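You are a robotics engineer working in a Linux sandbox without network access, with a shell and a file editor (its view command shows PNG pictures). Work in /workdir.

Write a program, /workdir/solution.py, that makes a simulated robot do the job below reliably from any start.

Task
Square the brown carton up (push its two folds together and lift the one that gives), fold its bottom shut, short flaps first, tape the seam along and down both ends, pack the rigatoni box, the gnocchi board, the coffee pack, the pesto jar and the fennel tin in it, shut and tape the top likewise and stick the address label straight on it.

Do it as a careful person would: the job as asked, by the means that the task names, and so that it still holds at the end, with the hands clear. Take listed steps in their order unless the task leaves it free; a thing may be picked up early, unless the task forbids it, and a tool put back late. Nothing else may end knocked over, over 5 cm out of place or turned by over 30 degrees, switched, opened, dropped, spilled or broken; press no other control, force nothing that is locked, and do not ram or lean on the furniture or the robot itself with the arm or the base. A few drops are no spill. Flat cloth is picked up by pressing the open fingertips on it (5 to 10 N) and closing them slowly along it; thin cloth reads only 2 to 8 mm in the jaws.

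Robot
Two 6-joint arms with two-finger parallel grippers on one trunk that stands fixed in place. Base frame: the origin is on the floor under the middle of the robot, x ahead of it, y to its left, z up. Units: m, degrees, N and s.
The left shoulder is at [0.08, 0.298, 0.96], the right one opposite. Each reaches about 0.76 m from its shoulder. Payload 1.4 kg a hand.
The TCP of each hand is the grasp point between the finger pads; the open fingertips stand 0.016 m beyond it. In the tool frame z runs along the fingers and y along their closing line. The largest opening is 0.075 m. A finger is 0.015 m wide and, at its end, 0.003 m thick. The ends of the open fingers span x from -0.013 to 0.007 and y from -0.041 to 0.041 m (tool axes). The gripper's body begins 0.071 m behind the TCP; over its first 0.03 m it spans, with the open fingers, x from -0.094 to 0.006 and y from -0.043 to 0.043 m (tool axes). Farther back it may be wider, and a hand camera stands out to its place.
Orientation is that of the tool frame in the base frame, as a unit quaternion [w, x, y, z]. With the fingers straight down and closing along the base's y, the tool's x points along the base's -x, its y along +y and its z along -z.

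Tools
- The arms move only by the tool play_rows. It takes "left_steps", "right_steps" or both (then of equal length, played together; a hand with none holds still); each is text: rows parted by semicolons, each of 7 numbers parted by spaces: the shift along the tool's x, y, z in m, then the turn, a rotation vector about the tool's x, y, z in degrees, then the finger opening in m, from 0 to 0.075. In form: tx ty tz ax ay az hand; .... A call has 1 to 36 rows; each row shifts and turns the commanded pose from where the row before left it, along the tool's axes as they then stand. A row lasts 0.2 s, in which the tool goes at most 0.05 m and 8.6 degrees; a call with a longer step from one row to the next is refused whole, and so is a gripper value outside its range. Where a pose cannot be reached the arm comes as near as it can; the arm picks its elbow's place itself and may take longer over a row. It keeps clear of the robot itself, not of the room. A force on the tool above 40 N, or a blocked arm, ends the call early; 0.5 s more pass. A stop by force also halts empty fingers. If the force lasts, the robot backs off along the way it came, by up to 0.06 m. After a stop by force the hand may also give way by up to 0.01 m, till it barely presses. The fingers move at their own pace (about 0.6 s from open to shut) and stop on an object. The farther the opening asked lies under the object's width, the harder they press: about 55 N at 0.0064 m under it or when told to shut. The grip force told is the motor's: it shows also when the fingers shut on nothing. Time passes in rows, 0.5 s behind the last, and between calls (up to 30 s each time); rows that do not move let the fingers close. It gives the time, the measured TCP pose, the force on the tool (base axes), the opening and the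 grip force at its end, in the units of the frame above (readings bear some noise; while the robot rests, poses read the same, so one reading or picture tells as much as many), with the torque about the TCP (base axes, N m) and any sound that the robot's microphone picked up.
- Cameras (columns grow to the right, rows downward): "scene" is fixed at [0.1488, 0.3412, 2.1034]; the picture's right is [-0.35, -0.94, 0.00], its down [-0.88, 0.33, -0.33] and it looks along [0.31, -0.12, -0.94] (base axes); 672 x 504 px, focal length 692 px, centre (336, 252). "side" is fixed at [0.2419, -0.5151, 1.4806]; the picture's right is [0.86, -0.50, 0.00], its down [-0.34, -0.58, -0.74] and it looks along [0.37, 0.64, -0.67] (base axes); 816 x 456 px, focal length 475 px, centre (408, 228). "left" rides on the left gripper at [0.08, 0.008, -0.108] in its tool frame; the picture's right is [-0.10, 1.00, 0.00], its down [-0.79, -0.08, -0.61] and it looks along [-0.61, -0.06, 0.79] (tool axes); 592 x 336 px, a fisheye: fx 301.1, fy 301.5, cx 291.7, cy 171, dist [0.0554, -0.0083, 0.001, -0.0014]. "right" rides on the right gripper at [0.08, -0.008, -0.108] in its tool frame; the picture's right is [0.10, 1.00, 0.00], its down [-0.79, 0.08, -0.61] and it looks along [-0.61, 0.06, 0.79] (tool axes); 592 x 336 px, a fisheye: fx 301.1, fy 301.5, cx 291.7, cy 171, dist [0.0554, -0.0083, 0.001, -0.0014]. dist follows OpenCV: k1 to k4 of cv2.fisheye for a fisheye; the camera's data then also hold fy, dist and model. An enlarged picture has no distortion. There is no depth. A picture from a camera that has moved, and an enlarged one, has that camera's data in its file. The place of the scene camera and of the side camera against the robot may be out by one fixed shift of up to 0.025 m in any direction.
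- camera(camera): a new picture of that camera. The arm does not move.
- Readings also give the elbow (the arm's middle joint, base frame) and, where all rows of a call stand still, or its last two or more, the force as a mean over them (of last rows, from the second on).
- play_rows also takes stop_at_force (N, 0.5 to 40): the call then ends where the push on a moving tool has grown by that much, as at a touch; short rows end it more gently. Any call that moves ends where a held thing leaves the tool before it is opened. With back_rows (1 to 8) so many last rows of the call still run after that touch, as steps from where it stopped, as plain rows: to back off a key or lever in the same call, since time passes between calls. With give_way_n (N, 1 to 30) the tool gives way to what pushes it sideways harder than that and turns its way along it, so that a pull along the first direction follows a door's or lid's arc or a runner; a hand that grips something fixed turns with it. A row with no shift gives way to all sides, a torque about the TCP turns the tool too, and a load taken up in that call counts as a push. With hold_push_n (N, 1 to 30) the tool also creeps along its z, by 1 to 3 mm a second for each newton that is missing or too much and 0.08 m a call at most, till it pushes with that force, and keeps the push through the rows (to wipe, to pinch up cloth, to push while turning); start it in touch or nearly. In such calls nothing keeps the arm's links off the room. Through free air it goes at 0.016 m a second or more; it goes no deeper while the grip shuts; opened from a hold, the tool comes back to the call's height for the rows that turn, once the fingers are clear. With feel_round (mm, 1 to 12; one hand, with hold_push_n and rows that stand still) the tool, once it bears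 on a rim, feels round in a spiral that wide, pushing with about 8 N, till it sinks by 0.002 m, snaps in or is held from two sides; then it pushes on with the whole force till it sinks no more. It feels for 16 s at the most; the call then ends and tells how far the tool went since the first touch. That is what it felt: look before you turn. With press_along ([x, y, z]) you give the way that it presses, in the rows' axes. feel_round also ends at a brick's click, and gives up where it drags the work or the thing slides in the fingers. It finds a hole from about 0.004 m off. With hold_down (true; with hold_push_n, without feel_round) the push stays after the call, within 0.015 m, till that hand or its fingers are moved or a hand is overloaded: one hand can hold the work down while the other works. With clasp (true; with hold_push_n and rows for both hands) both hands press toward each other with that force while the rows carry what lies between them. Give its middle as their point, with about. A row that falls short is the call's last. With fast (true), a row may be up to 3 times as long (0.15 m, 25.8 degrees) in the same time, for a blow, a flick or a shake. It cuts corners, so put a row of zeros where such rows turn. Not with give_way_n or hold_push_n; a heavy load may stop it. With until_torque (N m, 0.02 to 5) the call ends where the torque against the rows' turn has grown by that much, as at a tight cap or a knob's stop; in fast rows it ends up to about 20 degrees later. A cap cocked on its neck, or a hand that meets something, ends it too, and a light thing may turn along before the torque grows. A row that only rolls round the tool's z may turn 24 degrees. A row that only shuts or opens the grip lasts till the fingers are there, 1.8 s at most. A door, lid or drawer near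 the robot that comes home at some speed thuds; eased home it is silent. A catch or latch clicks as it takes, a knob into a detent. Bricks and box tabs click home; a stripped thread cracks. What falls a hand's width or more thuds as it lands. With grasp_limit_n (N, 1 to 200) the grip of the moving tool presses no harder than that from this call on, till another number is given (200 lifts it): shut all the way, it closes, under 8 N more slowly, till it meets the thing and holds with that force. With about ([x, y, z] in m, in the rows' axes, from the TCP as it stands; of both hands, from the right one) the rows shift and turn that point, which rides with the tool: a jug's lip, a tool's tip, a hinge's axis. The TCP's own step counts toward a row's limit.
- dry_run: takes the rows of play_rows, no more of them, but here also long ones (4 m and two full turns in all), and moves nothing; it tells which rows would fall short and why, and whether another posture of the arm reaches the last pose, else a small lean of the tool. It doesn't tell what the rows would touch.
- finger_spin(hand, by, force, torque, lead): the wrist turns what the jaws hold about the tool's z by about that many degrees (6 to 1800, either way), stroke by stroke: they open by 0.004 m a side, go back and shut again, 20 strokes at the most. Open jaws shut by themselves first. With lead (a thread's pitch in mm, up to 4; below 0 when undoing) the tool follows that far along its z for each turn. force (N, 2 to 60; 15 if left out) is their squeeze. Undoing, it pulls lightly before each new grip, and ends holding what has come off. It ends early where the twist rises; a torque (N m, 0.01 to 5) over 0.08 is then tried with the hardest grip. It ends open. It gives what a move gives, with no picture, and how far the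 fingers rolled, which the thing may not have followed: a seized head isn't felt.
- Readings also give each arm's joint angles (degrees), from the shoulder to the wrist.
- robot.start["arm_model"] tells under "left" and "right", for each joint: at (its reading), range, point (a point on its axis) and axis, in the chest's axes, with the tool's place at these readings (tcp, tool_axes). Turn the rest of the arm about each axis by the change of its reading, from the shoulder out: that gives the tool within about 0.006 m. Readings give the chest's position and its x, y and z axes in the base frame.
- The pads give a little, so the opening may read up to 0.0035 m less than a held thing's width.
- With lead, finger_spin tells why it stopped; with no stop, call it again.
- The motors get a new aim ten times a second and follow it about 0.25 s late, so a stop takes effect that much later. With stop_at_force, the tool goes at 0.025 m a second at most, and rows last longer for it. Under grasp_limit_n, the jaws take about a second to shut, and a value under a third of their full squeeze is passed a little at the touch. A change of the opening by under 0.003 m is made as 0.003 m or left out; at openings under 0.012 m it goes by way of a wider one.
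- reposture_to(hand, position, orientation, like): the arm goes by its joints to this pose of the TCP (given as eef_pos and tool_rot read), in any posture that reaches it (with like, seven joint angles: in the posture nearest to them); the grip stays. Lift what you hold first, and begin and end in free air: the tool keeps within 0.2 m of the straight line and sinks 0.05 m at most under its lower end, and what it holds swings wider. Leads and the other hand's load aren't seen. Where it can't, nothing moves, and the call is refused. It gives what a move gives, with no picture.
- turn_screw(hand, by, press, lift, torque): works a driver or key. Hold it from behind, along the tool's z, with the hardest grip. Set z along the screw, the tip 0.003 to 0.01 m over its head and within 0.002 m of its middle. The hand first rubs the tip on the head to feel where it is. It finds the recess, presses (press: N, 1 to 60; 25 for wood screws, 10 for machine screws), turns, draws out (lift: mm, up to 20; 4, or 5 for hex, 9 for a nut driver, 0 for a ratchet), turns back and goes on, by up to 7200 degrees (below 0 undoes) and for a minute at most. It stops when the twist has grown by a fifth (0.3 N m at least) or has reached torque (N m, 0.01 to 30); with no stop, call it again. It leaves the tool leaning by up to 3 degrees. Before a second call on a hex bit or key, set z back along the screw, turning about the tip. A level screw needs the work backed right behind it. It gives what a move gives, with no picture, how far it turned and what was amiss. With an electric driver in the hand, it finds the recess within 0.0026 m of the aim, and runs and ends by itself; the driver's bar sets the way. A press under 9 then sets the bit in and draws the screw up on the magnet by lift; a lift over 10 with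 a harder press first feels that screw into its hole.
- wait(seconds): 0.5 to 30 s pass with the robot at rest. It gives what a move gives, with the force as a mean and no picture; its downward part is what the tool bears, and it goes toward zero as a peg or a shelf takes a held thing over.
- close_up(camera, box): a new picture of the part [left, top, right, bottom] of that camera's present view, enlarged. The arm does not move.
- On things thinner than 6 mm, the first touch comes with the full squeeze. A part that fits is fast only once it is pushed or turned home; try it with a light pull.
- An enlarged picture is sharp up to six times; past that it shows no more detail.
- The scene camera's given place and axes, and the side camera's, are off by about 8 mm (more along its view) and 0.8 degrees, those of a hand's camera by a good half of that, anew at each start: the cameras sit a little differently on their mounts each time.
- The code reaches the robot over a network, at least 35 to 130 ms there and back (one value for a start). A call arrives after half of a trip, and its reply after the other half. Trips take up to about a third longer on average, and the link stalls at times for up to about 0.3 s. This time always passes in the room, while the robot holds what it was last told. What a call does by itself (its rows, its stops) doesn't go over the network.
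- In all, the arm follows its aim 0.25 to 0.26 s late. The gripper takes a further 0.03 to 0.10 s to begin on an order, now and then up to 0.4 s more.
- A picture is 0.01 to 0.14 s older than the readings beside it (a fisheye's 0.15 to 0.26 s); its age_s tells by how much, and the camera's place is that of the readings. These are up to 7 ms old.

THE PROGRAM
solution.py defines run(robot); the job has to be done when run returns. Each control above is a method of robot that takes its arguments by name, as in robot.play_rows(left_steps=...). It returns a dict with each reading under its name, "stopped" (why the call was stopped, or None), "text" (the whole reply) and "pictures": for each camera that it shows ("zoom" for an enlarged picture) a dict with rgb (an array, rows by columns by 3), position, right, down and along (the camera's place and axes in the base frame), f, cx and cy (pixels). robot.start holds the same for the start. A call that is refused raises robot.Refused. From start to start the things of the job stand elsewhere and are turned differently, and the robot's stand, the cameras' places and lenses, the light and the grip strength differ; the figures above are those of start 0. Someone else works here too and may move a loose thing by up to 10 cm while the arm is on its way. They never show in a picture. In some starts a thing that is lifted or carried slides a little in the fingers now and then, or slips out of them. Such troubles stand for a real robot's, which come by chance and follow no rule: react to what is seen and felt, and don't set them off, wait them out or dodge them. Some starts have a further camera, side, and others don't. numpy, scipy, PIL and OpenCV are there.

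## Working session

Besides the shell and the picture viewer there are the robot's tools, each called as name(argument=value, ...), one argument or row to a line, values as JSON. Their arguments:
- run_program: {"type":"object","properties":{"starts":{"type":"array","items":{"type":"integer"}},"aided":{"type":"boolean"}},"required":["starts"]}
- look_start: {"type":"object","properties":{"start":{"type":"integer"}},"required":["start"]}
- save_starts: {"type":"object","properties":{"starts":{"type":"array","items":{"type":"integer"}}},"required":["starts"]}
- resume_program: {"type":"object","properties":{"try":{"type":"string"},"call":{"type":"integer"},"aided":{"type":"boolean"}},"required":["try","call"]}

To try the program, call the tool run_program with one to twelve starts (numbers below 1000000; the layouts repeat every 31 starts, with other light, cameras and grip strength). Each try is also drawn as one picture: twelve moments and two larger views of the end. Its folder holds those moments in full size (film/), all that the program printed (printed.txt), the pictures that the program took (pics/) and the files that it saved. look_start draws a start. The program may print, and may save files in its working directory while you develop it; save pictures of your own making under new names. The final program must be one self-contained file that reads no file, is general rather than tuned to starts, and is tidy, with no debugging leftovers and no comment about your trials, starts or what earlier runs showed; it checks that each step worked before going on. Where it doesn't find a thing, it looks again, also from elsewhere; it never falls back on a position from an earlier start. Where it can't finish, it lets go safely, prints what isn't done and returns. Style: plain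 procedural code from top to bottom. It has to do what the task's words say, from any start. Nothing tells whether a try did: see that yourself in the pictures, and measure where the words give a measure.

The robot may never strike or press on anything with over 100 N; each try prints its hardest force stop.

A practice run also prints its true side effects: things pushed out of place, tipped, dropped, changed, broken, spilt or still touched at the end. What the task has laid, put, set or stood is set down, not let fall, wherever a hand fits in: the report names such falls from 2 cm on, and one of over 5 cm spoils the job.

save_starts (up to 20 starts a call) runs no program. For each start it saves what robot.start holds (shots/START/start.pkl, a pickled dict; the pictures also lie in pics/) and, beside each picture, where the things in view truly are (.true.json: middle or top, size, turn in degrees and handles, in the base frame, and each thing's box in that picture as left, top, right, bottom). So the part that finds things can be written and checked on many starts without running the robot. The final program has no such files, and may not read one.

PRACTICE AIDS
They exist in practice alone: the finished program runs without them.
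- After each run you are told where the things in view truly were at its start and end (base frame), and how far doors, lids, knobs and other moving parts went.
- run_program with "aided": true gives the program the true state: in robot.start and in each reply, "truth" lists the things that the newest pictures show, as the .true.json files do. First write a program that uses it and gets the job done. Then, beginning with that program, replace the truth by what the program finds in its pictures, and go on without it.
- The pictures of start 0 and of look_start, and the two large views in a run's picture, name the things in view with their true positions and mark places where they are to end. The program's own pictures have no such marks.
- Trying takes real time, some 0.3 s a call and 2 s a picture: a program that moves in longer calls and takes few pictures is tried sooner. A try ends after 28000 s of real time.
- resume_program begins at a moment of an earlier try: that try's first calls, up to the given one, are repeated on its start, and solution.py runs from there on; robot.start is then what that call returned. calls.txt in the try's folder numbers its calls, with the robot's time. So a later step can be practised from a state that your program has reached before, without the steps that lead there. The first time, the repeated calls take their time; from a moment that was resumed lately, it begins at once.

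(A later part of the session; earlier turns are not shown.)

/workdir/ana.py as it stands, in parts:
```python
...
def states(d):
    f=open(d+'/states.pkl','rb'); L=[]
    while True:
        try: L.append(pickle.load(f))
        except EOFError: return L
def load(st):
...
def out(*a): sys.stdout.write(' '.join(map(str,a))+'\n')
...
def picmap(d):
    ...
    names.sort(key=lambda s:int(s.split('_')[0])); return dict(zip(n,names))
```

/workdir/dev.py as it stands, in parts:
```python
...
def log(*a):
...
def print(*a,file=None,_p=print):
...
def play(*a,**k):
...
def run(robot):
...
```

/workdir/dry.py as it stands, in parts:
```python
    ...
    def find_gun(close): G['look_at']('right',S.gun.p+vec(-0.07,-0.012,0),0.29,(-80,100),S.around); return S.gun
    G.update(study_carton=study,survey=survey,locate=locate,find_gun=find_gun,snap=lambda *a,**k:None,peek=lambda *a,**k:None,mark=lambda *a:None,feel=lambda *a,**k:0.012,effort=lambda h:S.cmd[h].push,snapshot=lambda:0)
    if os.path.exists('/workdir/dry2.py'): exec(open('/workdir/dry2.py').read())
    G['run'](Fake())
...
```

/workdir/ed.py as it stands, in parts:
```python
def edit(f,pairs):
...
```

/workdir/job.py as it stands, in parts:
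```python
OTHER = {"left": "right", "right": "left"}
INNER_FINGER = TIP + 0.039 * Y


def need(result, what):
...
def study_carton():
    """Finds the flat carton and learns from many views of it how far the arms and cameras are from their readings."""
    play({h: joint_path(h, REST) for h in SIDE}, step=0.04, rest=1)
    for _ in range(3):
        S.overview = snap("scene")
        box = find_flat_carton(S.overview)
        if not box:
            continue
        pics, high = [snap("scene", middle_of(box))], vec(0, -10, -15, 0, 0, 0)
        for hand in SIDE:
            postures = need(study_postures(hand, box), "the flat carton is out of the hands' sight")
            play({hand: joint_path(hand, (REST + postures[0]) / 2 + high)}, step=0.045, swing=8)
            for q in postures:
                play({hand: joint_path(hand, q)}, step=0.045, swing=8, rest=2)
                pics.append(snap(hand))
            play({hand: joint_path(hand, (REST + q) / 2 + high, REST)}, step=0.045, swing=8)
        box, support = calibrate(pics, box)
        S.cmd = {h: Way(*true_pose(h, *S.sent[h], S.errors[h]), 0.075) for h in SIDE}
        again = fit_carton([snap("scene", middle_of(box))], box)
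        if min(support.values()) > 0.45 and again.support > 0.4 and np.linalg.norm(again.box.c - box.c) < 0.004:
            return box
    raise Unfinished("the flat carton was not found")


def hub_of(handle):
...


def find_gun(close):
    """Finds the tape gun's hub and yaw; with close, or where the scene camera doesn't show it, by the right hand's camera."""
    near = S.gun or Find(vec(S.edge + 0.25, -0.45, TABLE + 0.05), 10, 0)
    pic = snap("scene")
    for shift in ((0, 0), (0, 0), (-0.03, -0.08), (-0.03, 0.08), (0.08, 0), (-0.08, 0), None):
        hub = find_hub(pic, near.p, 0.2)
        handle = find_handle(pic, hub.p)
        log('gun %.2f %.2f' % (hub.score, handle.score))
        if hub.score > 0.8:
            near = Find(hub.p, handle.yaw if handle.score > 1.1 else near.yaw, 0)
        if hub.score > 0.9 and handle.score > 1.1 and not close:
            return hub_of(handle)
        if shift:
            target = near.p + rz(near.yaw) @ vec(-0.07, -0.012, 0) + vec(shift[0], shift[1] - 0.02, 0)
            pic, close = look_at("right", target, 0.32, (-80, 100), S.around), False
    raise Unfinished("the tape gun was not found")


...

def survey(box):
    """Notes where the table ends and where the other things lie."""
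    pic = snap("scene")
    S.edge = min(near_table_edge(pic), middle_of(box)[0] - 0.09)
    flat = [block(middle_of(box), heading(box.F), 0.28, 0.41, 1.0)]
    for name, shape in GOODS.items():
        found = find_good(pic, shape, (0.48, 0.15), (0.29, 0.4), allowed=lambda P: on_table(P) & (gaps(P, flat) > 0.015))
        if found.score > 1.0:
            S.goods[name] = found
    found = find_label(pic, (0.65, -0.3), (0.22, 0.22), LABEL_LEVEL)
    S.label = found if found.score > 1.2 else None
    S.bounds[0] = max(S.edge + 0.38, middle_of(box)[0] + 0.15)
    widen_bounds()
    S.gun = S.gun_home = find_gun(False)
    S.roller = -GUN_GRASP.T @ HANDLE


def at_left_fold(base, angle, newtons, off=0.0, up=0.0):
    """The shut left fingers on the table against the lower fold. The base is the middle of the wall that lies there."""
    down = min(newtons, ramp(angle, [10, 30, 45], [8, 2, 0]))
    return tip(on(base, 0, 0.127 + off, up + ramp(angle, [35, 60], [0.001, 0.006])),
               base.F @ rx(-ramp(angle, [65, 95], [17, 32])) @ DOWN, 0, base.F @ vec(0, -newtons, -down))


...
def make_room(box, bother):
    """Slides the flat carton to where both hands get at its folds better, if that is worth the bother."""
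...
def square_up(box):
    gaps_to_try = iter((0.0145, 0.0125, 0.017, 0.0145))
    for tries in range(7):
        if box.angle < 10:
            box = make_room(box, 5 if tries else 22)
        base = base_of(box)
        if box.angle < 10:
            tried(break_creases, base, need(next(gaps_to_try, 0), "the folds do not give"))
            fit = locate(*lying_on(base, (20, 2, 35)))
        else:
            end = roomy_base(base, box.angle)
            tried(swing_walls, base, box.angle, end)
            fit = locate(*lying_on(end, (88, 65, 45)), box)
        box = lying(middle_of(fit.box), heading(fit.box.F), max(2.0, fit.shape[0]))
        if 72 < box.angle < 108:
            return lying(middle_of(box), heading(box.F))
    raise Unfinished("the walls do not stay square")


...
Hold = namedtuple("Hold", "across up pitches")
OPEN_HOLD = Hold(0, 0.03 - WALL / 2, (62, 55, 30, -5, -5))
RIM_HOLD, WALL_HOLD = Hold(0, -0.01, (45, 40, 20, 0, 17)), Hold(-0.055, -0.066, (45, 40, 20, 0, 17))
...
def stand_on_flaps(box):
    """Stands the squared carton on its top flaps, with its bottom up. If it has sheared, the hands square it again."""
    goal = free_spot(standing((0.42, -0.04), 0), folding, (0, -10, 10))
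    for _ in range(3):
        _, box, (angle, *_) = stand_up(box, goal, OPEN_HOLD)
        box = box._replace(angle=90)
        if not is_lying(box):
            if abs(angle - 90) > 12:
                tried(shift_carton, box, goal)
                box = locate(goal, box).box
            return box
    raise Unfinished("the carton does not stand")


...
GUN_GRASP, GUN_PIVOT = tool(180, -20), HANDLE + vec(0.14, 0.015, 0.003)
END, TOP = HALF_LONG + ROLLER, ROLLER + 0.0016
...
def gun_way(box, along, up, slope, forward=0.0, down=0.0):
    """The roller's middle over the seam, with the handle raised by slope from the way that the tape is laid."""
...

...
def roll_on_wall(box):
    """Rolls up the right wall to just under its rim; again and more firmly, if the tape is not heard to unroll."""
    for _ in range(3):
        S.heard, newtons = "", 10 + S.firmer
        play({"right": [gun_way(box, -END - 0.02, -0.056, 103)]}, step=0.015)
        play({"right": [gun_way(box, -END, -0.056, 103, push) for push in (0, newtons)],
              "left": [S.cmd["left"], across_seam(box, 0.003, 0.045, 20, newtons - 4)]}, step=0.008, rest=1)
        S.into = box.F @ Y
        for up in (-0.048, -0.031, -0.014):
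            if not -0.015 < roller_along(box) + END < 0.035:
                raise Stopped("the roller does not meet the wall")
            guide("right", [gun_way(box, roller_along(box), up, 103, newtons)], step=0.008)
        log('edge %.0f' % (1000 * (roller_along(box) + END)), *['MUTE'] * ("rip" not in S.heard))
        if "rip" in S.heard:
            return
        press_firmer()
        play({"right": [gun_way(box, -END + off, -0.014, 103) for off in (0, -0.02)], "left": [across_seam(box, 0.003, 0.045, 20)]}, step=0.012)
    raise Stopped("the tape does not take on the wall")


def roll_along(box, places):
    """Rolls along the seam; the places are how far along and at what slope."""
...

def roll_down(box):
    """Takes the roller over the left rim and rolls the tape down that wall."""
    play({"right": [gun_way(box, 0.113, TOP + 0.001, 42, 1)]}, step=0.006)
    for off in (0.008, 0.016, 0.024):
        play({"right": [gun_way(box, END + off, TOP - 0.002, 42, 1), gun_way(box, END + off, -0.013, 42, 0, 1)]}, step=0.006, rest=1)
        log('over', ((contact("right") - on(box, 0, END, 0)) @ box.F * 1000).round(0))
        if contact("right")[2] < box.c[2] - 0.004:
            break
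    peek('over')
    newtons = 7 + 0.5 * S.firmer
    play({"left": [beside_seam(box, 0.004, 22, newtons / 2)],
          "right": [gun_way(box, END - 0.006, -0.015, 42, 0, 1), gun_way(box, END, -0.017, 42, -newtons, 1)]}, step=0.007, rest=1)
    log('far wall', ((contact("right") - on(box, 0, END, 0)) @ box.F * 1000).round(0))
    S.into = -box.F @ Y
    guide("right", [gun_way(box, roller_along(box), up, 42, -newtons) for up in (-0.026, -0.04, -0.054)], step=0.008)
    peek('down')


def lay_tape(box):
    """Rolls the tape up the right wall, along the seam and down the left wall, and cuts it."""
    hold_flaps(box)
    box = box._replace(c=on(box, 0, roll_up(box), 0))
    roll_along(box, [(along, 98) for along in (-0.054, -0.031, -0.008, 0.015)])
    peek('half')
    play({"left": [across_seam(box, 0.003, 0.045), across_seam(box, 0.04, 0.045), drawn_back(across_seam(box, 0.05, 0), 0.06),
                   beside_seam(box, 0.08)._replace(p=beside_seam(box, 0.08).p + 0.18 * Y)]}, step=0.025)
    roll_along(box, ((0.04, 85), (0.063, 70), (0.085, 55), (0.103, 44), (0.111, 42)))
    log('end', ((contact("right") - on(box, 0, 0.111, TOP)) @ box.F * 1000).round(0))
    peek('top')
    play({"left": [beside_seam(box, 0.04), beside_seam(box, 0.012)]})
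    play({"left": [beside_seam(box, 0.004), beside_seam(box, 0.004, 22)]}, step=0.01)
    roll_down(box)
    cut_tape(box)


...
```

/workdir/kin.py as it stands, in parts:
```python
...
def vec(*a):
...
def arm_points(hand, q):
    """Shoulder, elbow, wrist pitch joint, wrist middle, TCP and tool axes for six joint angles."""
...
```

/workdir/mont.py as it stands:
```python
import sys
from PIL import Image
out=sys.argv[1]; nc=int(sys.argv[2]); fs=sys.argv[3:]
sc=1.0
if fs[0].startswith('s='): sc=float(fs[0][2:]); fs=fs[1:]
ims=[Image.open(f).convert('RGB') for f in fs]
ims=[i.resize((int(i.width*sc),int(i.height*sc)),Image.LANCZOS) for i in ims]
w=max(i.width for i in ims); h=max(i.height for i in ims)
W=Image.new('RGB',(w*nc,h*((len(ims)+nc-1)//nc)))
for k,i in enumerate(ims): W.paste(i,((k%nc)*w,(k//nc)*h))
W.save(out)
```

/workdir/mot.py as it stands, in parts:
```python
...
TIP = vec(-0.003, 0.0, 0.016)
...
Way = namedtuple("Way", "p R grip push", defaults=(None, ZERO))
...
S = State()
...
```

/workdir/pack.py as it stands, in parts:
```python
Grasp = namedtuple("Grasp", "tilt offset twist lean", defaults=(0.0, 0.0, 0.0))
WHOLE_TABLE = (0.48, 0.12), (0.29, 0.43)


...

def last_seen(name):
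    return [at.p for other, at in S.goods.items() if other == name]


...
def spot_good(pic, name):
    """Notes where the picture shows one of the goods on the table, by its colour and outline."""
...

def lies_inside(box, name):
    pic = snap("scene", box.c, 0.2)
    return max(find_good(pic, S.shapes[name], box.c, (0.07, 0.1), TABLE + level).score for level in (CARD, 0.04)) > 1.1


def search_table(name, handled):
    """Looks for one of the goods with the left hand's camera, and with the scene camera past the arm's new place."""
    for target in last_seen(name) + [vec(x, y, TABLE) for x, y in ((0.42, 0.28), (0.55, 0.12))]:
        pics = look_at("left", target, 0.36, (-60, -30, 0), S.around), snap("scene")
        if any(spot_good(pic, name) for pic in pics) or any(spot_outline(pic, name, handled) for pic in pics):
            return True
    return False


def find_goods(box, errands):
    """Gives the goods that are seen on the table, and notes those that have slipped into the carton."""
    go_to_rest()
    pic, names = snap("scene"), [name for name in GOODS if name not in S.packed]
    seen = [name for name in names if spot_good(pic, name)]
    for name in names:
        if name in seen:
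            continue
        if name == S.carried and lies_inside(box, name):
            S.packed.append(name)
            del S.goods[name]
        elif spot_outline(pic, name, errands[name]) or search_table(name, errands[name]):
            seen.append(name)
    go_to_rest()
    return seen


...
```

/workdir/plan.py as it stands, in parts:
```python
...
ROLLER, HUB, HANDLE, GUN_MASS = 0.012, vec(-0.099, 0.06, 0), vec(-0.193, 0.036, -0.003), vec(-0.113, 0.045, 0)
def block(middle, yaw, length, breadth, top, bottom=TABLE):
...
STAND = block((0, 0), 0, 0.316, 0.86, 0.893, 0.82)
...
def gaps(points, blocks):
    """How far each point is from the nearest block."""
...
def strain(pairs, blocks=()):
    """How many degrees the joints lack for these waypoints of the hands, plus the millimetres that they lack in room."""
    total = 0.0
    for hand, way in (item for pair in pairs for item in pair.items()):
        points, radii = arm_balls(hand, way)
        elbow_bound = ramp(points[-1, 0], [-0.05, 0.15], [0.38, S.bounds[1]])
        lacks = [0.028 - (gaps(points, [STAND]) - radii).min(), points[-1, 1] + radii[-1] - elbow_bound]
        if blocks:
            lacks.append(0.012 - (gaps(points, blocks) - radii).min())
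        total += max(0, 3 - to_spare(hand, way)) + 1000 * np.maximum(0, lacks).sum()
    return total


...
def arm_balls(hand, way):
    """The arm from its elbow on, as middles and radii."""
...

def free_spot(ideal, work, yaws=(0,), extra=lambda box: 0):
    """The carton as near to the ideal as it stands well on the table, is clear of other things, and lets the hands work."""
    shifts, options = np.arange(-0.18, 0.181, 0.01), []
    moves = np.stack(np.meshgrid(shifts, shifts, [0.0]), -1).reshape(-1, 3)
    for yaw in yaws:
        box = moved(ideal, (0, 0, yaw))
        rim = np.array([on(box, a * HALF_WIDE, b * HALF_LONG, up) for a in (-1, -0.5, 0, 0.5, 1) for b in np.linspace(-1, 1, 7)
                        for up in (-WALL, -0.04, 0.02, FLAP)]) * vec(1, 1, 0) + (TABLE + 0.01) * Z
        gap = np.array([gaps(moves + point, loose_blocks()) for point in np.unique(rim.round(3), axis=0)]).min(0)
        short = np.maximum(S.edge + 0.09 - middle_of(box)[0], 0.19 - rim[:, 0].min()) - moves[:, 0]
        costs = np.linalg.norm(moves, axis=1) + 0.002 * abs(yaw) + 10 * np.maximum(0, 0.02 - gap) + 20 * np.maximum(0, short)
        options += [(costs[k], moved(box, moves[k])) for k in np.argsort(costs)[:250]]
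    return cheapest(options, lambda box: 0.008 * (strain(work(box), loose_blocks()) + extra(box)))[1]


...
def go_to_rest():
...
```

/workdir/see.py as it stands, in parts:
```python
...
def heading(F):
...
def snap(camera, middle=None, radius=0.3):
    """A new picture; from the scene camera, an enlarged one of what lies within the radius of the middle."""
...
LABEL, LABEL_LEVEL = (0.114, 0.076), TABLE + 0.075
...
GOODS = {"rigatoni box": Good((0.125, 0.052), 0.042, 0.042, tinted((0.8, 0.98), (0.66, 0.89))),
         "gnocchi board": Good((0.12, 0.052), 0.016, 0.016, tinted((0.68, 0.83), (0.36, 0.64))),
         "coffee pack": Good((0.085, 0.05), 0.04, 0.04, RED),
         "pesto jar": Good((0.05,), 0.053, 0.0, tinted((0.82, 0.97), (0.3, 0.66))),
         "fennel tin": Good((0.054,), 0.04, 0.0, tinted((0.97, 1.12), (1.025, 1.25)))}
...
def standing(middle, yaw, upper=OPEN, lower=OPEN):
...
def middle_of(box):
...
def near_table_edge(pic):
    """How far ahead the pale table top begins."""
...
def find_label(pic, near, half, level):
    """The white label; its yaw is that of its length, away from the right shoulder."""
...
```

```bash
cd /workdir; export OMP_NUM_THREADS=1; grep -n 'LIMITS =' kin.py; python3 - <<'E'
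import glob,re,collections
for d in sorted(glob.glob('runs/06[123]_*')):
    L=open(d+'/trace.txt').read().split('\n'); best=(0,)
    for k,l in enumerate(L):
        m=re.search(r'^    ([lr]) cmd.* q \[(.*)\]',l)
        if m:
            q=[float(x) for x in m.group(2).split(',')]
            if q[3]>best[0]: best=(q[3],m.group(1),q[:2]+q[4:])
        if "meet the robot" in l and 'row' in l: print('   MEET',d[5:],re.findall(r'([lr]) cmd.* q (\[.*\])',L[k-1]+'\n'+L[k-2]),l[12:24])
    if best[0]>140: print(d[5:],best)
E
python3 - <<'E'
exec(open('/workdir/ana.py').read())
pm=picmap('runs/063_start73'); print([ (n,pm[n]) for n in pm if 540<n<560])
import subprocess; subprocess.run(['python3','mont.py','v/m.png','3','s=0.7']+['runs/063_start73/pics/%s.png'%pm[n] for n in pm if 551<n<560][:2]+['runs/063_start73/p540_down.png' if 0 else sorted(glob.glob('runs/063_start73/p5*_down.png'))[-1]])
E
```

```text
10:LIMITS = np.array([[-148, 173], [-88, 118], [2, 175], [-88, 88], [2, 178], [-118, 118]], float)
061_start1 (157.6, 'r', [12.6, 11.9, -43.8, 82.7, 21.5])
   MEET 061_start10 [('r', '[36.7, 1.5, 0.0, 158.7, -26.4, 103.8, 47.3]'), ('l', '[8.9, 32.2, 0.0, 106.6, 17.3, 53.0, -21.2]')] ["right hand
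   MEET 061_start10 [('r', '[36.6, 1.4, 0.0, 158.7, -26.4, 103.8, 47.5]')] ["right hand
061_start10 (158.7, 'r', [36.7, 1.5, -26.4, 103.8, 47.3])
061_start11 (153.4, 'r', [4.8, 3.9, -25.1, 64.0, 1.2])
061_start12 (153.6, 'r', [4.3, 4.8, -23.7, 63.4, 2.0])
061_start15 (154.5, 'r', [-13.1, 1.1, -21.4, 54.9, -0.7])
061_start17 (158.0, 'r', [2.6, -0.4, -25.2, 65.1, 1.0])
061_start4 (151.8, 'l', [-8.0, 8.5, 14.9, 102.9, 79.7])
061_start6 (153.5, 'r', [2.6, 3.0, -23.7, 63.0, 2.0])
061_start8 (160.2, 'r', [-3.5, -4.1, -22.4, 58.0, -0.7])
062_start33 (154.6, 'r', [11.3, 14.8, -45.1, 80.0, 18.9])
062_start49 (162.9, 'r', [4.5, 13.2, -59.1, 63.3, 2.2])
062_start50 (146.5, 'r', [0.8, 17.4, -10.1, 90.0, 2.9])
062_start51 (173.4, 'r', [-11.8, 7.8, -59.7, 51.2, -10.2])
062_start52 (160.6, 'r', [-9.8, 12.3, -55.5, 47.4, -8.6])
062_start54 (160.5, 'r', [5.1, 17.0, -60.5, 64.3, 4.7])
   MEET 062_start55 [('r', '[-53.7, 2.4, 0.0, 148.5, 21.2, 70.8, 114.6]')] ["right hand
   MEET 062_start55 [('r', '[-53.7, 2.4, 0.0, 148.5, 21.2, 70.8, 114.8]')] ["right hand
   MEET 062_start55 [('r', '[-53.7, 2.3, 0.0, 148.5, 21.4, 70.8, 114.8]'), ('l', '[31.0, 4.8, 0.0, 70.4, 82.8, 77.4, -31.1]')] ["right hand
   MEET 062_start55 [('r', '[-53.7, 2.2, 0.0, 148.4, 21.4, 70.8, 114.8]')] ["right hand
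   MEET 062_start55 [('r', '[-53.7, 2.2, 0.0, 148.4, 21.4, 70.8, 114.8]'), ('l', '[30.1, 2.7, 0.0, 68.4, 83.7, 77.7, -30.3]')] ["right hand
   MEET 062_start55 [('r', '[-53.7, 2.2, 0.0, 148.4, 21.4, 70.8, 114.8]')] ["right hand
   MEET 062_start55 [('r', '[-53.7, 2.2, 0.0, 148.4, 21.4, 70.8, 114.8]'), ('l', '[29.4, -0.8, 0.0, 68.4, 83.1, 78.1, -29.4]')] ["right hand
   MEET 062_start55 [('r', '[-53.7, 2.2, 0.0, 148.4, 21.4, 70.8, 114.8]')] ["right hand
   MEET 062_start55 [('r', '[-53.7, 2.2, 0.0, 148.4, 21.4, 70.8, 114.8]'), ('l', '[28.7, -2.4, 0.0, 66.0, 83.7, 78.6, -28.5]')] ["right hand
062_start55 (164.6, 'r', [-3.2, 10.9, -56.6, 55.2, -0.5])
062_start56 (152.0, 'r', [4.3, 6.1, -23.8, 60.0, -1.8])
062_start57 (162.2, 'r', [6.9, 3.5, -57.0, 40.3, -82.7])
062_start58 (155.1, 'r', [0.4, 17.8, -54.8, 56.0, -3.0])
062_start60 (172.5, 'r', [-5.3, 4.3, -57.0, 58.9, -2.2])
062_start61 (160.5, 'l', [38.0, 15.8, -65.9, 99.5, 18.9])
063_start62 (165.7, 'r', [5.5, 11.9, -62.0, 67.5, 4.9])
063_start63 (158.5, 'r', [13.6, 12.7, -45.7, 82.9, 22.0])
063_start65 (162.4, 'r', [1.9, 16.4, -65.2, 72.0, 8.3])
063_start66 (159.8, 'r', [2.9, 15.8, -60.2, 60.6, 6.0])
063_start67 (153.2, 'r', [11.6, 13.9, -43.5, 81.4, 14.3])
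063_start68 (158.8, 'r', [-0.6, 17.4, -58.5, 59.0, -2.1])
063_start69 (163.4, 'r', [4.4, 15.9, -66.9, 61.8, -0.9])
063_start70 (163.3, 'r', [-29.2, 7.4, -38.8, 34.9, -21.7])
063_start71 (171.0, 'r', [8.4, 13.4, -69.4, 68.4, 6.4])
   MEET 063_start73 [('r', '[39.3, 1.5, 0.0, 158.3, -27.1, 106.8, 43.1]'), ('l', '[10.0, 31.5, 0.0, 106.1, 20.5, 52.3, -18.5]')] ["right hand
   MEET 063_start73 [('r', '[38.9, 1.4, 0.0, 158.4, -27.0, 106.5, 43.0]')] ["right hand
   MEET 063_start73 [('r', '[38.9, 1.4, 0.0, 158.4, -27.0, 106.5, 43.0]')] ["right hand
   MEET 063_start73 [('r', '[38.9, 1.4, 0.0, 158.4, -27.0, 106.5, 43.0]')] ["right hand
063_start73 (159.4, 'r', [6.4, 15.1, -59.3, 66.8, 0.7])
063_start74 (160.7, 'r', [-4.3, 15.6, -53.9, 51.1, -7.5])
[(541, '587_zoom'), (552, '599_scene'), (553, '600_scene'), (555, '602_right'), (558, '605_right')]
```

View /workdir/v/m.png

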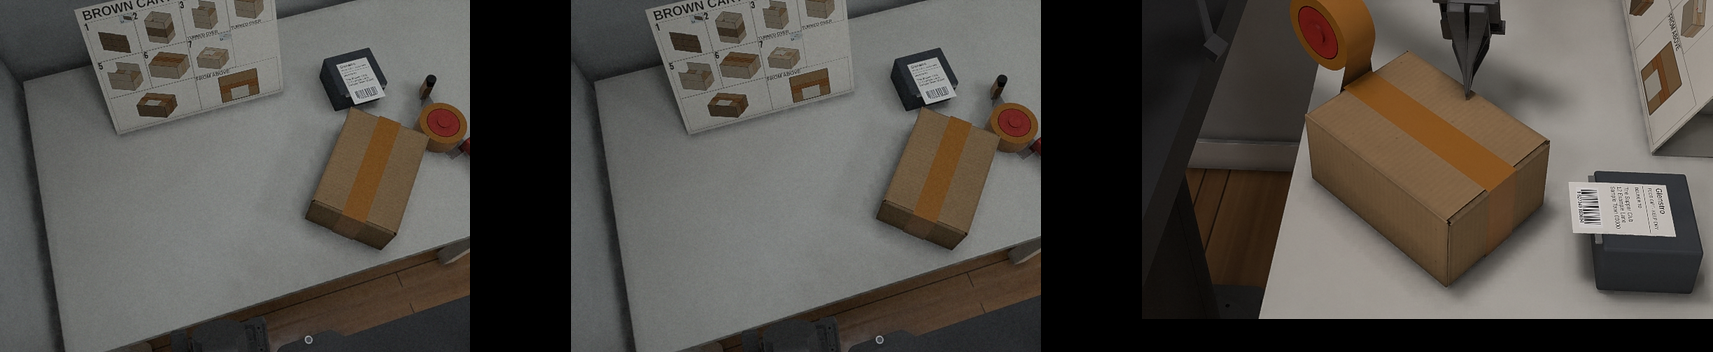

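```bash
cd /workdir; export OMP_NUM_THREADS=1; sed -n '/^def find_hub/,$p' see.py; sed -n '/^def arm_points/,/^def solve_arm/p' kin.py; python3 - <<'E'
exec(open('/workdir/ana.py').read())
load(states('runs/063_start73')[100])
for q in ([39.3,1.5,158.3,-27.1,106.8,43.1],[36.7,1.5,158.7,-26.4,103.8,47.3],[-53.7,2.4,148.5,21.2,70.8,114.6],[-11.8,7.8,173.4,-59.7,51.2,-10.2],[2.6,-0.4,158,-25.2,65.1,1.0],[-3.5,-4.1,160.2,-22.4,58,-0.7],[8.4,13.4,171,-69.4,68.4,6.4]):
    a=arm_points('right',vec(*q)); P,r=arm_balls('right',Way(a[4],a[5],0)); g=gaps(P,[STAND])-r; k=g.argmin()
    out(q,'min %.0f at %d'%(g[k]*1000,k),P[k],'pitch',a[2],'wrist',a[3],'tcp',a[4])
E
```

```text
def find_hub(pic, near, half):
    """The red disc in the middle of the tape gun's roll."""
    rough = match(pic, vec(near[0], near[1], TABLE + 0.052), half, 0.003, (0.074,), RED, None)
    return match(pic, rough.p, 0.006, 0.001, (0.074,), RED, None)


def find_handle(pic, hub):
    """The tape gun's red handle; its yaw points toward the roll."""
    rough = match(pic, hub, 0.15, 0.003, (0.132, 0.024), RED, range(0, 180, 6), 0.035,
                  lambda P: np.abs(np.linalg.norm(P - hub, axis=-1) - 0.13) < 0.015)
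    found = match(pic, rough.p, 0.012, 0.001, (0.132, 0.024), RED, rough.yaw + np.arange(-6, 7), 0.035)
    return found._replace(yaw=wrap(found.yaw + 180 * ((hub - found.p) @ rz(found.yaw) @ X < 0)))


def find_label(pic, near, half, level):
    """The white label; its yaw is that of its length, away from the right shoulder."""
    rough = match(pic, vec(near[0], near[1], level), half, 0.003, LABEL, pale, range(0, 180, 6))
    found = match(pic, rough.p, 0.008, 0.0008, LABEL, pale, rough.yaw + np.arange(-6, 7))
    outward = bearing(found.p - vec(0.06, -0.3, 0))
    return found._replace(yaw=outward + wrap(2 * (found.yaw - outward)) / 2)
def arm_points(hand, q):
    """Shoulder, elbow, wrist pitch joint, wrist middle, TCP and tool axes for six joint angles."""
    s = SIDE[hand]
    A = rz(-s * q[0])
    shoulder = vec(0.06, 0.3 * s, 0.96) + A @ vec(0.02, 0, 0)
    elbow = shoulder + A @ ry(q[1]) @ vec(0, 0, 0.264)
    pitch = elbow + A @ ry(q[1] + q[2]) @ vec(-0.06, 0, 0.245)
    wrist = pitch + A @ ry(q[1] + q[2] + q[3]) @ vec(0, 0, 0.074)
    R = A @ ry(q[1] + q[2] + q[3] - 180) @ rx(s * (q[4] - 90)) @ DOWN @ rz(-s * q[5])
    return shoulder, elbow, pitch, wrist, wrist + R @ WRIST_TO_TCP, R


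def solve_arm(hand, p, R):
[39.3, 1.5, 158.3, -27.1, 106.8, 43.1] min 9 at 18 [ 0.189 -0.111  0.843] pitch [ 0.19  -0.194  1.015] wrist [ 0.232 -0.159  0.965] tcp [ 0.323 -0.11   0.827]
[36.7, 1.5, 158.7, -26.4, 103.8, 47.3] min 10 at 18 [ 0.19  -0.11   0.848] pitch [ 0.193 -0.201  1.014] wrist [ 0.236 -0.169  0.962] tcp [ 0.323 -0.115  0.824]
[-53.7, 2.4, 148.5, 21.2, 70.8, 114.6] min 3 at 15 [ 0.171 -0.438  0.874] pitch [ 0.18  -0.463  1.039] wrist [ 0.186 -0.472  0.966] tcp [ 0.283 -0.447  0.825]
[-11.8, 7.8, 173.4, -59.7, 51.2, -10.2] min 41 at 20 [ 0.168 -0.323  0.975] pitch [ 0.168 -0.323  0.975] wrist [ 0.23  -0.336  0.937] tcp [ 0.34  -0.258  0.829]
[2.6, -0.4, 158, -25.2, 65.1, 1.0] min 55 at 18 [ 0.235 -0.265  0.844] pitch [ 0.227 -0.292  1.02 ] wrist [ 0.281 -0.29   0.97 ] tcp [ 0.36  -0.216  0.836]
[-3.5, -4.1, 160.2, -22.4, 58, -0.7] min 41 at 18 [ 0.221 -0.28   0.848] pitch [ 0.215 -0.309  1.024] wrist [ 0.268 -0.313  0.973] tcp [ 0.345 -0.23   0.843]
[8.4, 13.4, 171, -69.4, 68.4, 6.4] min 36 at 20 [ 0.181 -0.282  0.968] pitch [ 0.181 -0.282  0.968] wrist [ 0.247 -0.272  0.937] tcp [ 0.356 -0.19   0.832]
```

```bash
cd /workdir; export OMP_NUM_THREADS=1 OPENBLAS_NUM_THREADS=1; mkdir -p bak5; cp kin.py mot.py see.py plan.py job.py pack.py dev.py bak5/; ./t2.sh 063_69 732 742 130; cat ed.py; python3 - <<'E'
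from ed import edit
s=open('pack.py').read()
a=s.index('def last_seen'); b=s.index('def lies_inside'); c=s.index('def search_table'); d=s.index('def find_goods')
moved=s[a:b]+s[c:d]
s=s[:a]+s[b:c]+s[d:]
s=s.replace('WHOLE_TABLE = (0.48, 0.12), (0.29, 0.43)\n','')
open('pack.py','w').write(s)
edit('job.py',[
('INNER_FINGER = TIP + 0.039 * Y\n','INNER_FINGER = TIP + 0.039 * Y\nWHOLE_TABLE = (0.48, 0.12), (0.29, 0.43)\n'),
(('def survey(box):','def at_left_fold'), moved+'''def survey_goods(box):
    """Notes where the goods lie round the flat carton."""
    go_to_rest()
    pic, S.around = snap("scene"), [block(middle_of(box), heading(box.F), 0.28, 0.41, 0.8)]
    for name in [name for name in GOODS if not spot_good(pic, name)]:
        log('search', name)
        search_table(name, False)
    go_to_rest()


def survey(box):
    """Notes where the table ends and where the other things lie."""
    pic = snap("scene")
    S.edge = min(near_table_edge(pic), middle_of(box)[0] - 0.09)
    S.bounds[0] = max(S.edge + 0.38, middle_of(box)[0] + 0.15)
    found = find_label(pic, (0.65, -0.3), (0.22, 0.22), LABEL_LEVEL)
    S.label = found if found.score > 1.2 else None
    survey_goods(box)
    S.gun = S.gun_home = find_gun(False)
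    S.roller = -GUN_GRASP.T @ HANDLE


'''),
('''        if box.angle < 10:
            box = make_room(box, 5 if tries else 22)
''','''        if box.angle < 10:
            if tries:
                survey_goods(box)
            box = make_room(box, 5 if tries else 22)
'''),
('(62, 55, 30, -5, -5)','(62, 55, 30, 3, 3)'),
('goal = free_spot(standing((0.42, -0.04), 0), folding, (0, -10, 10))','goal = free_spot(standing((0.42, -0.04), 0), folding, (0, -10, 10), inset=0.12)'),
('if hub.score > 0.9 and handle.score > 1.1 and not close:','if hub.score > 0.8 and whole and not close:'),
('''        log('gun %.2f %.2f' % (hub.score, handle.score))
''','''        whole = handle.score > 1.1 and np.linalg.norm(hub_of(handle).p - hub.p) < 0.025
        log('gun %.2f %.2f %.0f' % (hub.score, handle.score, 1000 * np.linalg.norm(hub_of(handle).p - hub.p)))
'''),
('handle.yaw if handle.score > 1.1 else near.yaw','handle.yaw if whole else near.yaw'),
('''    for _ in range(3):
        S.heard, newtons = "", 10 + S.firmer
        play({"right": [gun_way(box, -END - 0.02, -0.056, 103)]}, step=0.015)
        play({"right": [gun_way(box, -END, -0.056, 103, push) for push in (0, newtons)],''','''    low = -0.048 if S.packed else -0.056
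    for _ in range(3):
        S.heard, newtons = "", 10 + S.firmer
        play({"right": [gun_way(box, -END - 0.02, low, 103)]}, step=0.015)
        play({"right": [gun_way(box, -END, low, 103, push) for push in (0, newtons)],'''),
('for up in (-0.048, -0.031, -0.014):','for up in np.linspace(low + 0.008, -0.014, 3):'),
('''    roll_along(box, ((0.04, 85), (0.063, 70), (0.085, 55), (0.103, 44), (0.111, 42)))
''','''    roll_to_rim(box)
'''),
('def roll_down(box):','''def roll_to_rim(box):
    """Rolls on with the handle sinking, and nearer to the left rim if no tape is heard to unroll on the last stretch."""
    roll_along(box, ((0.04, 85), (0.063, 70), (0.085, 55)))
    S.heard = ""
    roll_along(box, ((0.103, 44), (0.111, 42)))
    for along in (0.116, 0.121):
        if "rip" not in S.heard:
            log('further', along)
            roll_along(box, [(along, 42)])


def roll_down(box):'''),
])
edit('plan.py',[
('''        lacks = [0.028 - (gaps(points, [STAND]) - radii).min(), points[-1, 1] + radii[-1] - elbow_bound]
''','''        from_stand = (gaps(points, [STAND]) - radii).min()
        lacks = [0.028 - from_stand, 3 * (0.021 - from_stand), points[-1, 1] + radii[-1] - elbow_bound]
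'''),
('extra=lambda box: 0):','extra=lambda box: 0, inset=0.09):'),
('S.edge + 0.09 - middle_of(box)[0], 0.19','S.edge + inset - middle_of(box)[0], 0.19'),
('[:250]','[:500]'),
])
E
grep -n 'def spot_good' -A9 job.py | head -12; sed -i "s/    if os.path.exists('\/workdir\/dry2.py')/    G['survey_goods']=lambda b:0\n&/" dry.py; (timeout 400 python3 dry.py f4.py 13 14 15 17 18 19 22 24 26 27 28 30 3 10 11 > /tmp/d1.txt 2>&1); cut -c1-250 /tmp/d1.txt
```

```text
732 r [.414 -.078 .868] e [8 -2 0] ff [-3 -1 -14] F [3 -1 10]  ['heard: rip']
733 r [.397 -.062 .868] e [5 -3 -2] ff [-3 -1 -14] F [4 0 9]  ['heard: rip']
734 r [.381 -.047 .866] e [1 -5 -3] ff [-3 -1 -14] F [1 -1 10]  ['heard: rip']
735 r [.368 -.034 .863] e [1 -10 -4] ff [-3 -1 -14] F [2 -2 10]
736 r [.363 -.029 .859] e [0 -8 -1] ff [-3 0 -14] F [1 -3 10]
737 l [.487 -.06 .866] e [-1 2 1] ff [0 0 0] F [1 1 2]
738 l [.487 -.06 .858] e [9 3 -6] ff [0 0 -22] F [0 1 19]
739 r [.361 -.027 .869] e [-1 -2 -1] ff [-1 1 0] F [0 1 -7]
740 r [.341 -.007 .841] e [-4 -3 -6] ff [0 0 -1] F [0 -4 -4]
741 l [.487 -.06 .858] e [4 4 -8] ff [-3 3 -22] F [1 0 18] r [.347 -.013 .837] e [-1 -15 -1] ff [7 -7 -1] F [-7 2 -1]  ['heard: sn
742 r [.354 -.02 .828] e [0 -2 2] ff [8 -5 0] F [-8 6 -1]
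def edit(f,pairs):
    s=open(f).read()
    for a,b in pairs:
        if isinstance(a,tuple):
            i=s.index(a[0]); j=s.index(a[1],i) if a[1] else len(s); s=s[:i]+b+s[j:]
        else:
            assert s.count(a)==1,(f,a,s.count(a)); s=s.replace(a,b)
    open(f,'w').write(s)
166:def spot_good(pic, name):
167-    """Notes where the picture shows one of the goods on the table, by its colour and outline."""
168-    for near, half in [(p, 0.12) for p in last_seen(name)] + [WHOLE_TABLE]:
169-        found = find_good(pic, GOODS[name], near, half, allowed=lambda P: on_table(P) & (gaps(P, S.around) > 0.01))
170-        if found.score > 1.3:
171-            note_good(name, found, GOODS[name])
172-            return True
173-    return False
174-
175-
13 47,-7/11 47,-6/11 47,-8/11 43,-4/0 42,-12/50 45,-8/0 44,-7/0 43,-17/0 42,-6/0 45,-12/50 45,-4/-15 | r:break_cr 20/0 r:tried 23/0 r:roll_up 16/0 l:cut_tape 16/0 l:tried 16/0 73 31 [-0.02  0.04  0.  ] 0 low 0 end [ 0.  0. -0.] end [ 0. -0.  0.] 
14 46,-5/-0 46,-4/-0 46,-5/-0 49,-5/0 46,-4/0 46,-9/50 46,-8/0 46,-7/0 46,-18/0 46,-6/0 46,-12/50 46,-4/-15 | r:fetch_gu 15/0 r:roll_up 17/0 l:lay_tape 17/0 l:cut_tape 23/0 r:lay_gun_ 14/0 l:tried 23/0 l:hand_ove 17/0 42 27 [-0.02  0.   -6.  ] 0 low 
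15 43,-18/-9 44,-17/-9 44,-15/-9 42,-4/0 42,-12/50 45,-8/0 44,-7/0 43,-17/0 42,-6/0 45,-12/50 46,0/-15 | r:tried 23/0 r:roll_up 16/0 l:cut_tape 16/0 l:tried 16/0 45 28 [-0.02 -0.02 -0.  ] 0 low 0 end [ 0.  0. -0.] end [ 0. -0.  0.] 
17 48,-12/0 48,-11/0 48,-14/0 42,-4/0 42,-12/50 45,-8/0 44,-7/0 43,-17/0 42,-6/0 45,-12/50 46,-4/-15 | r:tried 23/0 r:roll_up 16/0 l:cut_tape 16/0 l:tried 16/0 47 35 [0.02 0.06 0.  ] 0 cof 9 9 low 0 end [ 0.  0. -0.] end [ 0. -0.  0.] 
18 36,-5/0 36,-4/0 36,-12/0 44,-7/0 42,-6/0 42,-12/50 45,-8/0 44,-7/0 43,-17/0 42,-6/0 44,-10/50 46,-4/-15 | r:tried 23/0 l:cut_tape 16/0 l:tried 16/0 70 38 [0.   0.08 0.  ] 0.05 pes 24 24 low 0 end [ 0.  0. -0.] end [ 0. -0.  0.] 
19 39,-15/0 39,-14/0 39,-13/0 42,-4/0 42,-12/50 45,-8/0 44,-7/0 42,-17/0 42,-6/0 44,-12/50 46,-4/-15 | r:tried 23/0 l:cut_tape 16/0 l:tried 16/0 54 34 [ 0.    0.04 -2.  ] 0 low 0 end [ 0.  0. -0.] end [ 0. -0.  0.] 
22 44,-1/20 45,-4/20 42,-4/0 42,-12/50 45,-8/0 44,-7/0 43,-15/0 42,-6/0 45,-11/50 41,8/-25 | r:break_cr 20/0 r:tried 23/0 r:swing_wa 21/0 l:cut_tape 16/0 l:tried 16/0 r:take_lab 16/0  low 0 end [ 0.  0. -0.] end [ 0. -0.  0.] 
24 37,-5/-5 37,-4/-5 36,-10/-5 42,-9/0 42,-4/0 41,-11/50 45,-6/0 44,-7/0 40,-16/0 42,-6/0 44,-8/50 46,-4/-15 | r:tried 20/0 98 57 [ 0.04  0.06 -0.  ] 0.05 low 0 end [ 0.  0. -0.] end [ 0. -0.  0.] 
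26 36,-16/8 36,-16/8 36,-16/8 44,-11/0 38,-4/10 42,-12/50 45,-11/0 44,-11/0 43,-17/0 42,-6/0 45,-12/50 46,-2/-15 | r:lean_far 24/0 r:fold_lon 19/0 r:tried 23/0 l:cut_tape 16/0 l:tried 16/0 55 45 [-0.02  0.06 -8.  ] 0.1 low 0 end [ 0.  0. -0.] end [ 0
27 38,-8/-0 38,-7/-0 38,-8/-0 42,-4/0 42,-12/50 45,-8/0 44,-7/0 43,-17/0 42,-6/0 45,-11/50 46,7/-15 | r:tried 23/0 r:roll_up 15/0 l:cut_tape 16/0 l:tried 16/0 55 39 [-0.08 -0.02 -6.  ] 0 low 0 end [ 0.  0. -0.] end [ 0. -0.  0.] 
28 41,-4/28 42,-4/28 44,-7/0 42,-4/0 42,-12/50 45,-8/0 44,-7/0 43,-17/0 42,-6/0 45,-11/50 40,-4/-15 | r:break_cr 23/0 r:move 15/0 r:tried 25/0 r:swing_wa 25/0 l:cut_tape 16/0 l:tried 16/0 rig 4 4 low 0 end [ 0.  0. -0.] end [ 0. -0.  0.] 
30 45,-2/-18 45,-1/-18 44,-4/-18 44,-7/0 42,-4/0 40,-11/50 44,-8/0 44,-7/0 43,-17/0 42,-6/0 45,-2/50 47,3/-15 | l:break_cr 14/0 l:tried 32/0 l:swing_wa 18/0 l:cut_tape 32/0 105 53 [-0.02  0.02 18.  ] 0 fen 4 4 pes 96 96 pes 30 30 low 0 end [ 0.  0. -
3 46,-10/-10 46,-9/-10 46,-10/-10 44,-4/0 42,-4/0 42,-12/50 45,-8/0 44,-7/0 43,-17/0 42,-6/0 45,-11/50 43,10/-15 | r:tried 23/0 r:roll_up 17/0 l:cut_tape 16/0 l:tried 16/0 r:take_lab 18/0 r:stick_la 14/0 29 26 [-0.02  0.   -0.  ] 0 low 0 end [ 0.  0.
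10 45,-1/0 45,-0/0 45,-6/0 42,-4/0 42,-12/50 45,-8/0 44,-7/0 43,-16/0 42,-6/0 45,-11/50 37,2/-15 | r:tried 23/0 l:cut_tape 16/0 l:tried 16/0 73 40 [-0.04  0.02  0.  ] 0 low 0 end [ 0.  0. -0.] end [ 0. -0.  0.] 
11 44,1/0 44,2/0 44,-4/0 42,-4/0 42,-12/50 45,-8/0 44,-7/0 43,-16/0 42,-6/0 45,-11/50 37,-1/-15 | r:tried 23/0 l:cut_tape 16/0 l:tried 16/0 47 31 [-0.02  0.04  0.  ] 0 gno 20 20 low 0 end [ 0.  0. -0.] end [ 0. -0.  0.] 
```

```bash
cd /workdir; ls shots/16/pics; python3 - <<'E'
import json,glob
T={}
for x in glob.glob('/workdir/shots/16/pics/*.true.json'): T.update({t['name']:t for t in json.load(open(x))['things']})
for k,t in T.items():
    if 'flap' not in k: print(k,t.get('centre'),t.get('yaw'))
print(json.load(open(glob.glob('/workdir/shots/16/pics/*scene.json')[0])))
E
python3 mont.py v/m.png 2 s=0.9 $(ls shots/16/pics/*.png | head -4)
```

```text
000_left.json
000_left.png
000_left.true.json
000_right.json
000_right.png
000_right.true.json
000_scene.json
000_scene.png
000_scene.true.json
000_side.json
000_side.png
000_side.true.json
rigatoni box [0.504, -0.177, 0.761] -166.0
brown carton inside None -133.0
gnocchi board [0.622, -0.067, 0.748] -2.0
coffee pack [0.327, -0.455, 0.76] -22.0
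pesto jar [0.398, -0.084, 0.766] -112.0
fennel tin [0.283, 0.02, 0.76] -90.0
address label [0.253, -0.574, 0.815] -153.0
label feeder [0.265, -0.597, 0.777] -153.0
leaflet [0.58, -0.465, 0.873] -132.0
brown carton left wall [0.272, -0.192, 0.749] None
{'position': [0.0694, -0.0082, 1.825], 'right': [-0.4016, -0.9158, 0.0], 'down': [-0.8829, 0.3871, -0.2658], 'along': [0.2435, -0.1067, -0.964], 'f': 584.8, 'cx': 336.0, 'cy': 252.0, 'age_s': 0.075}
```

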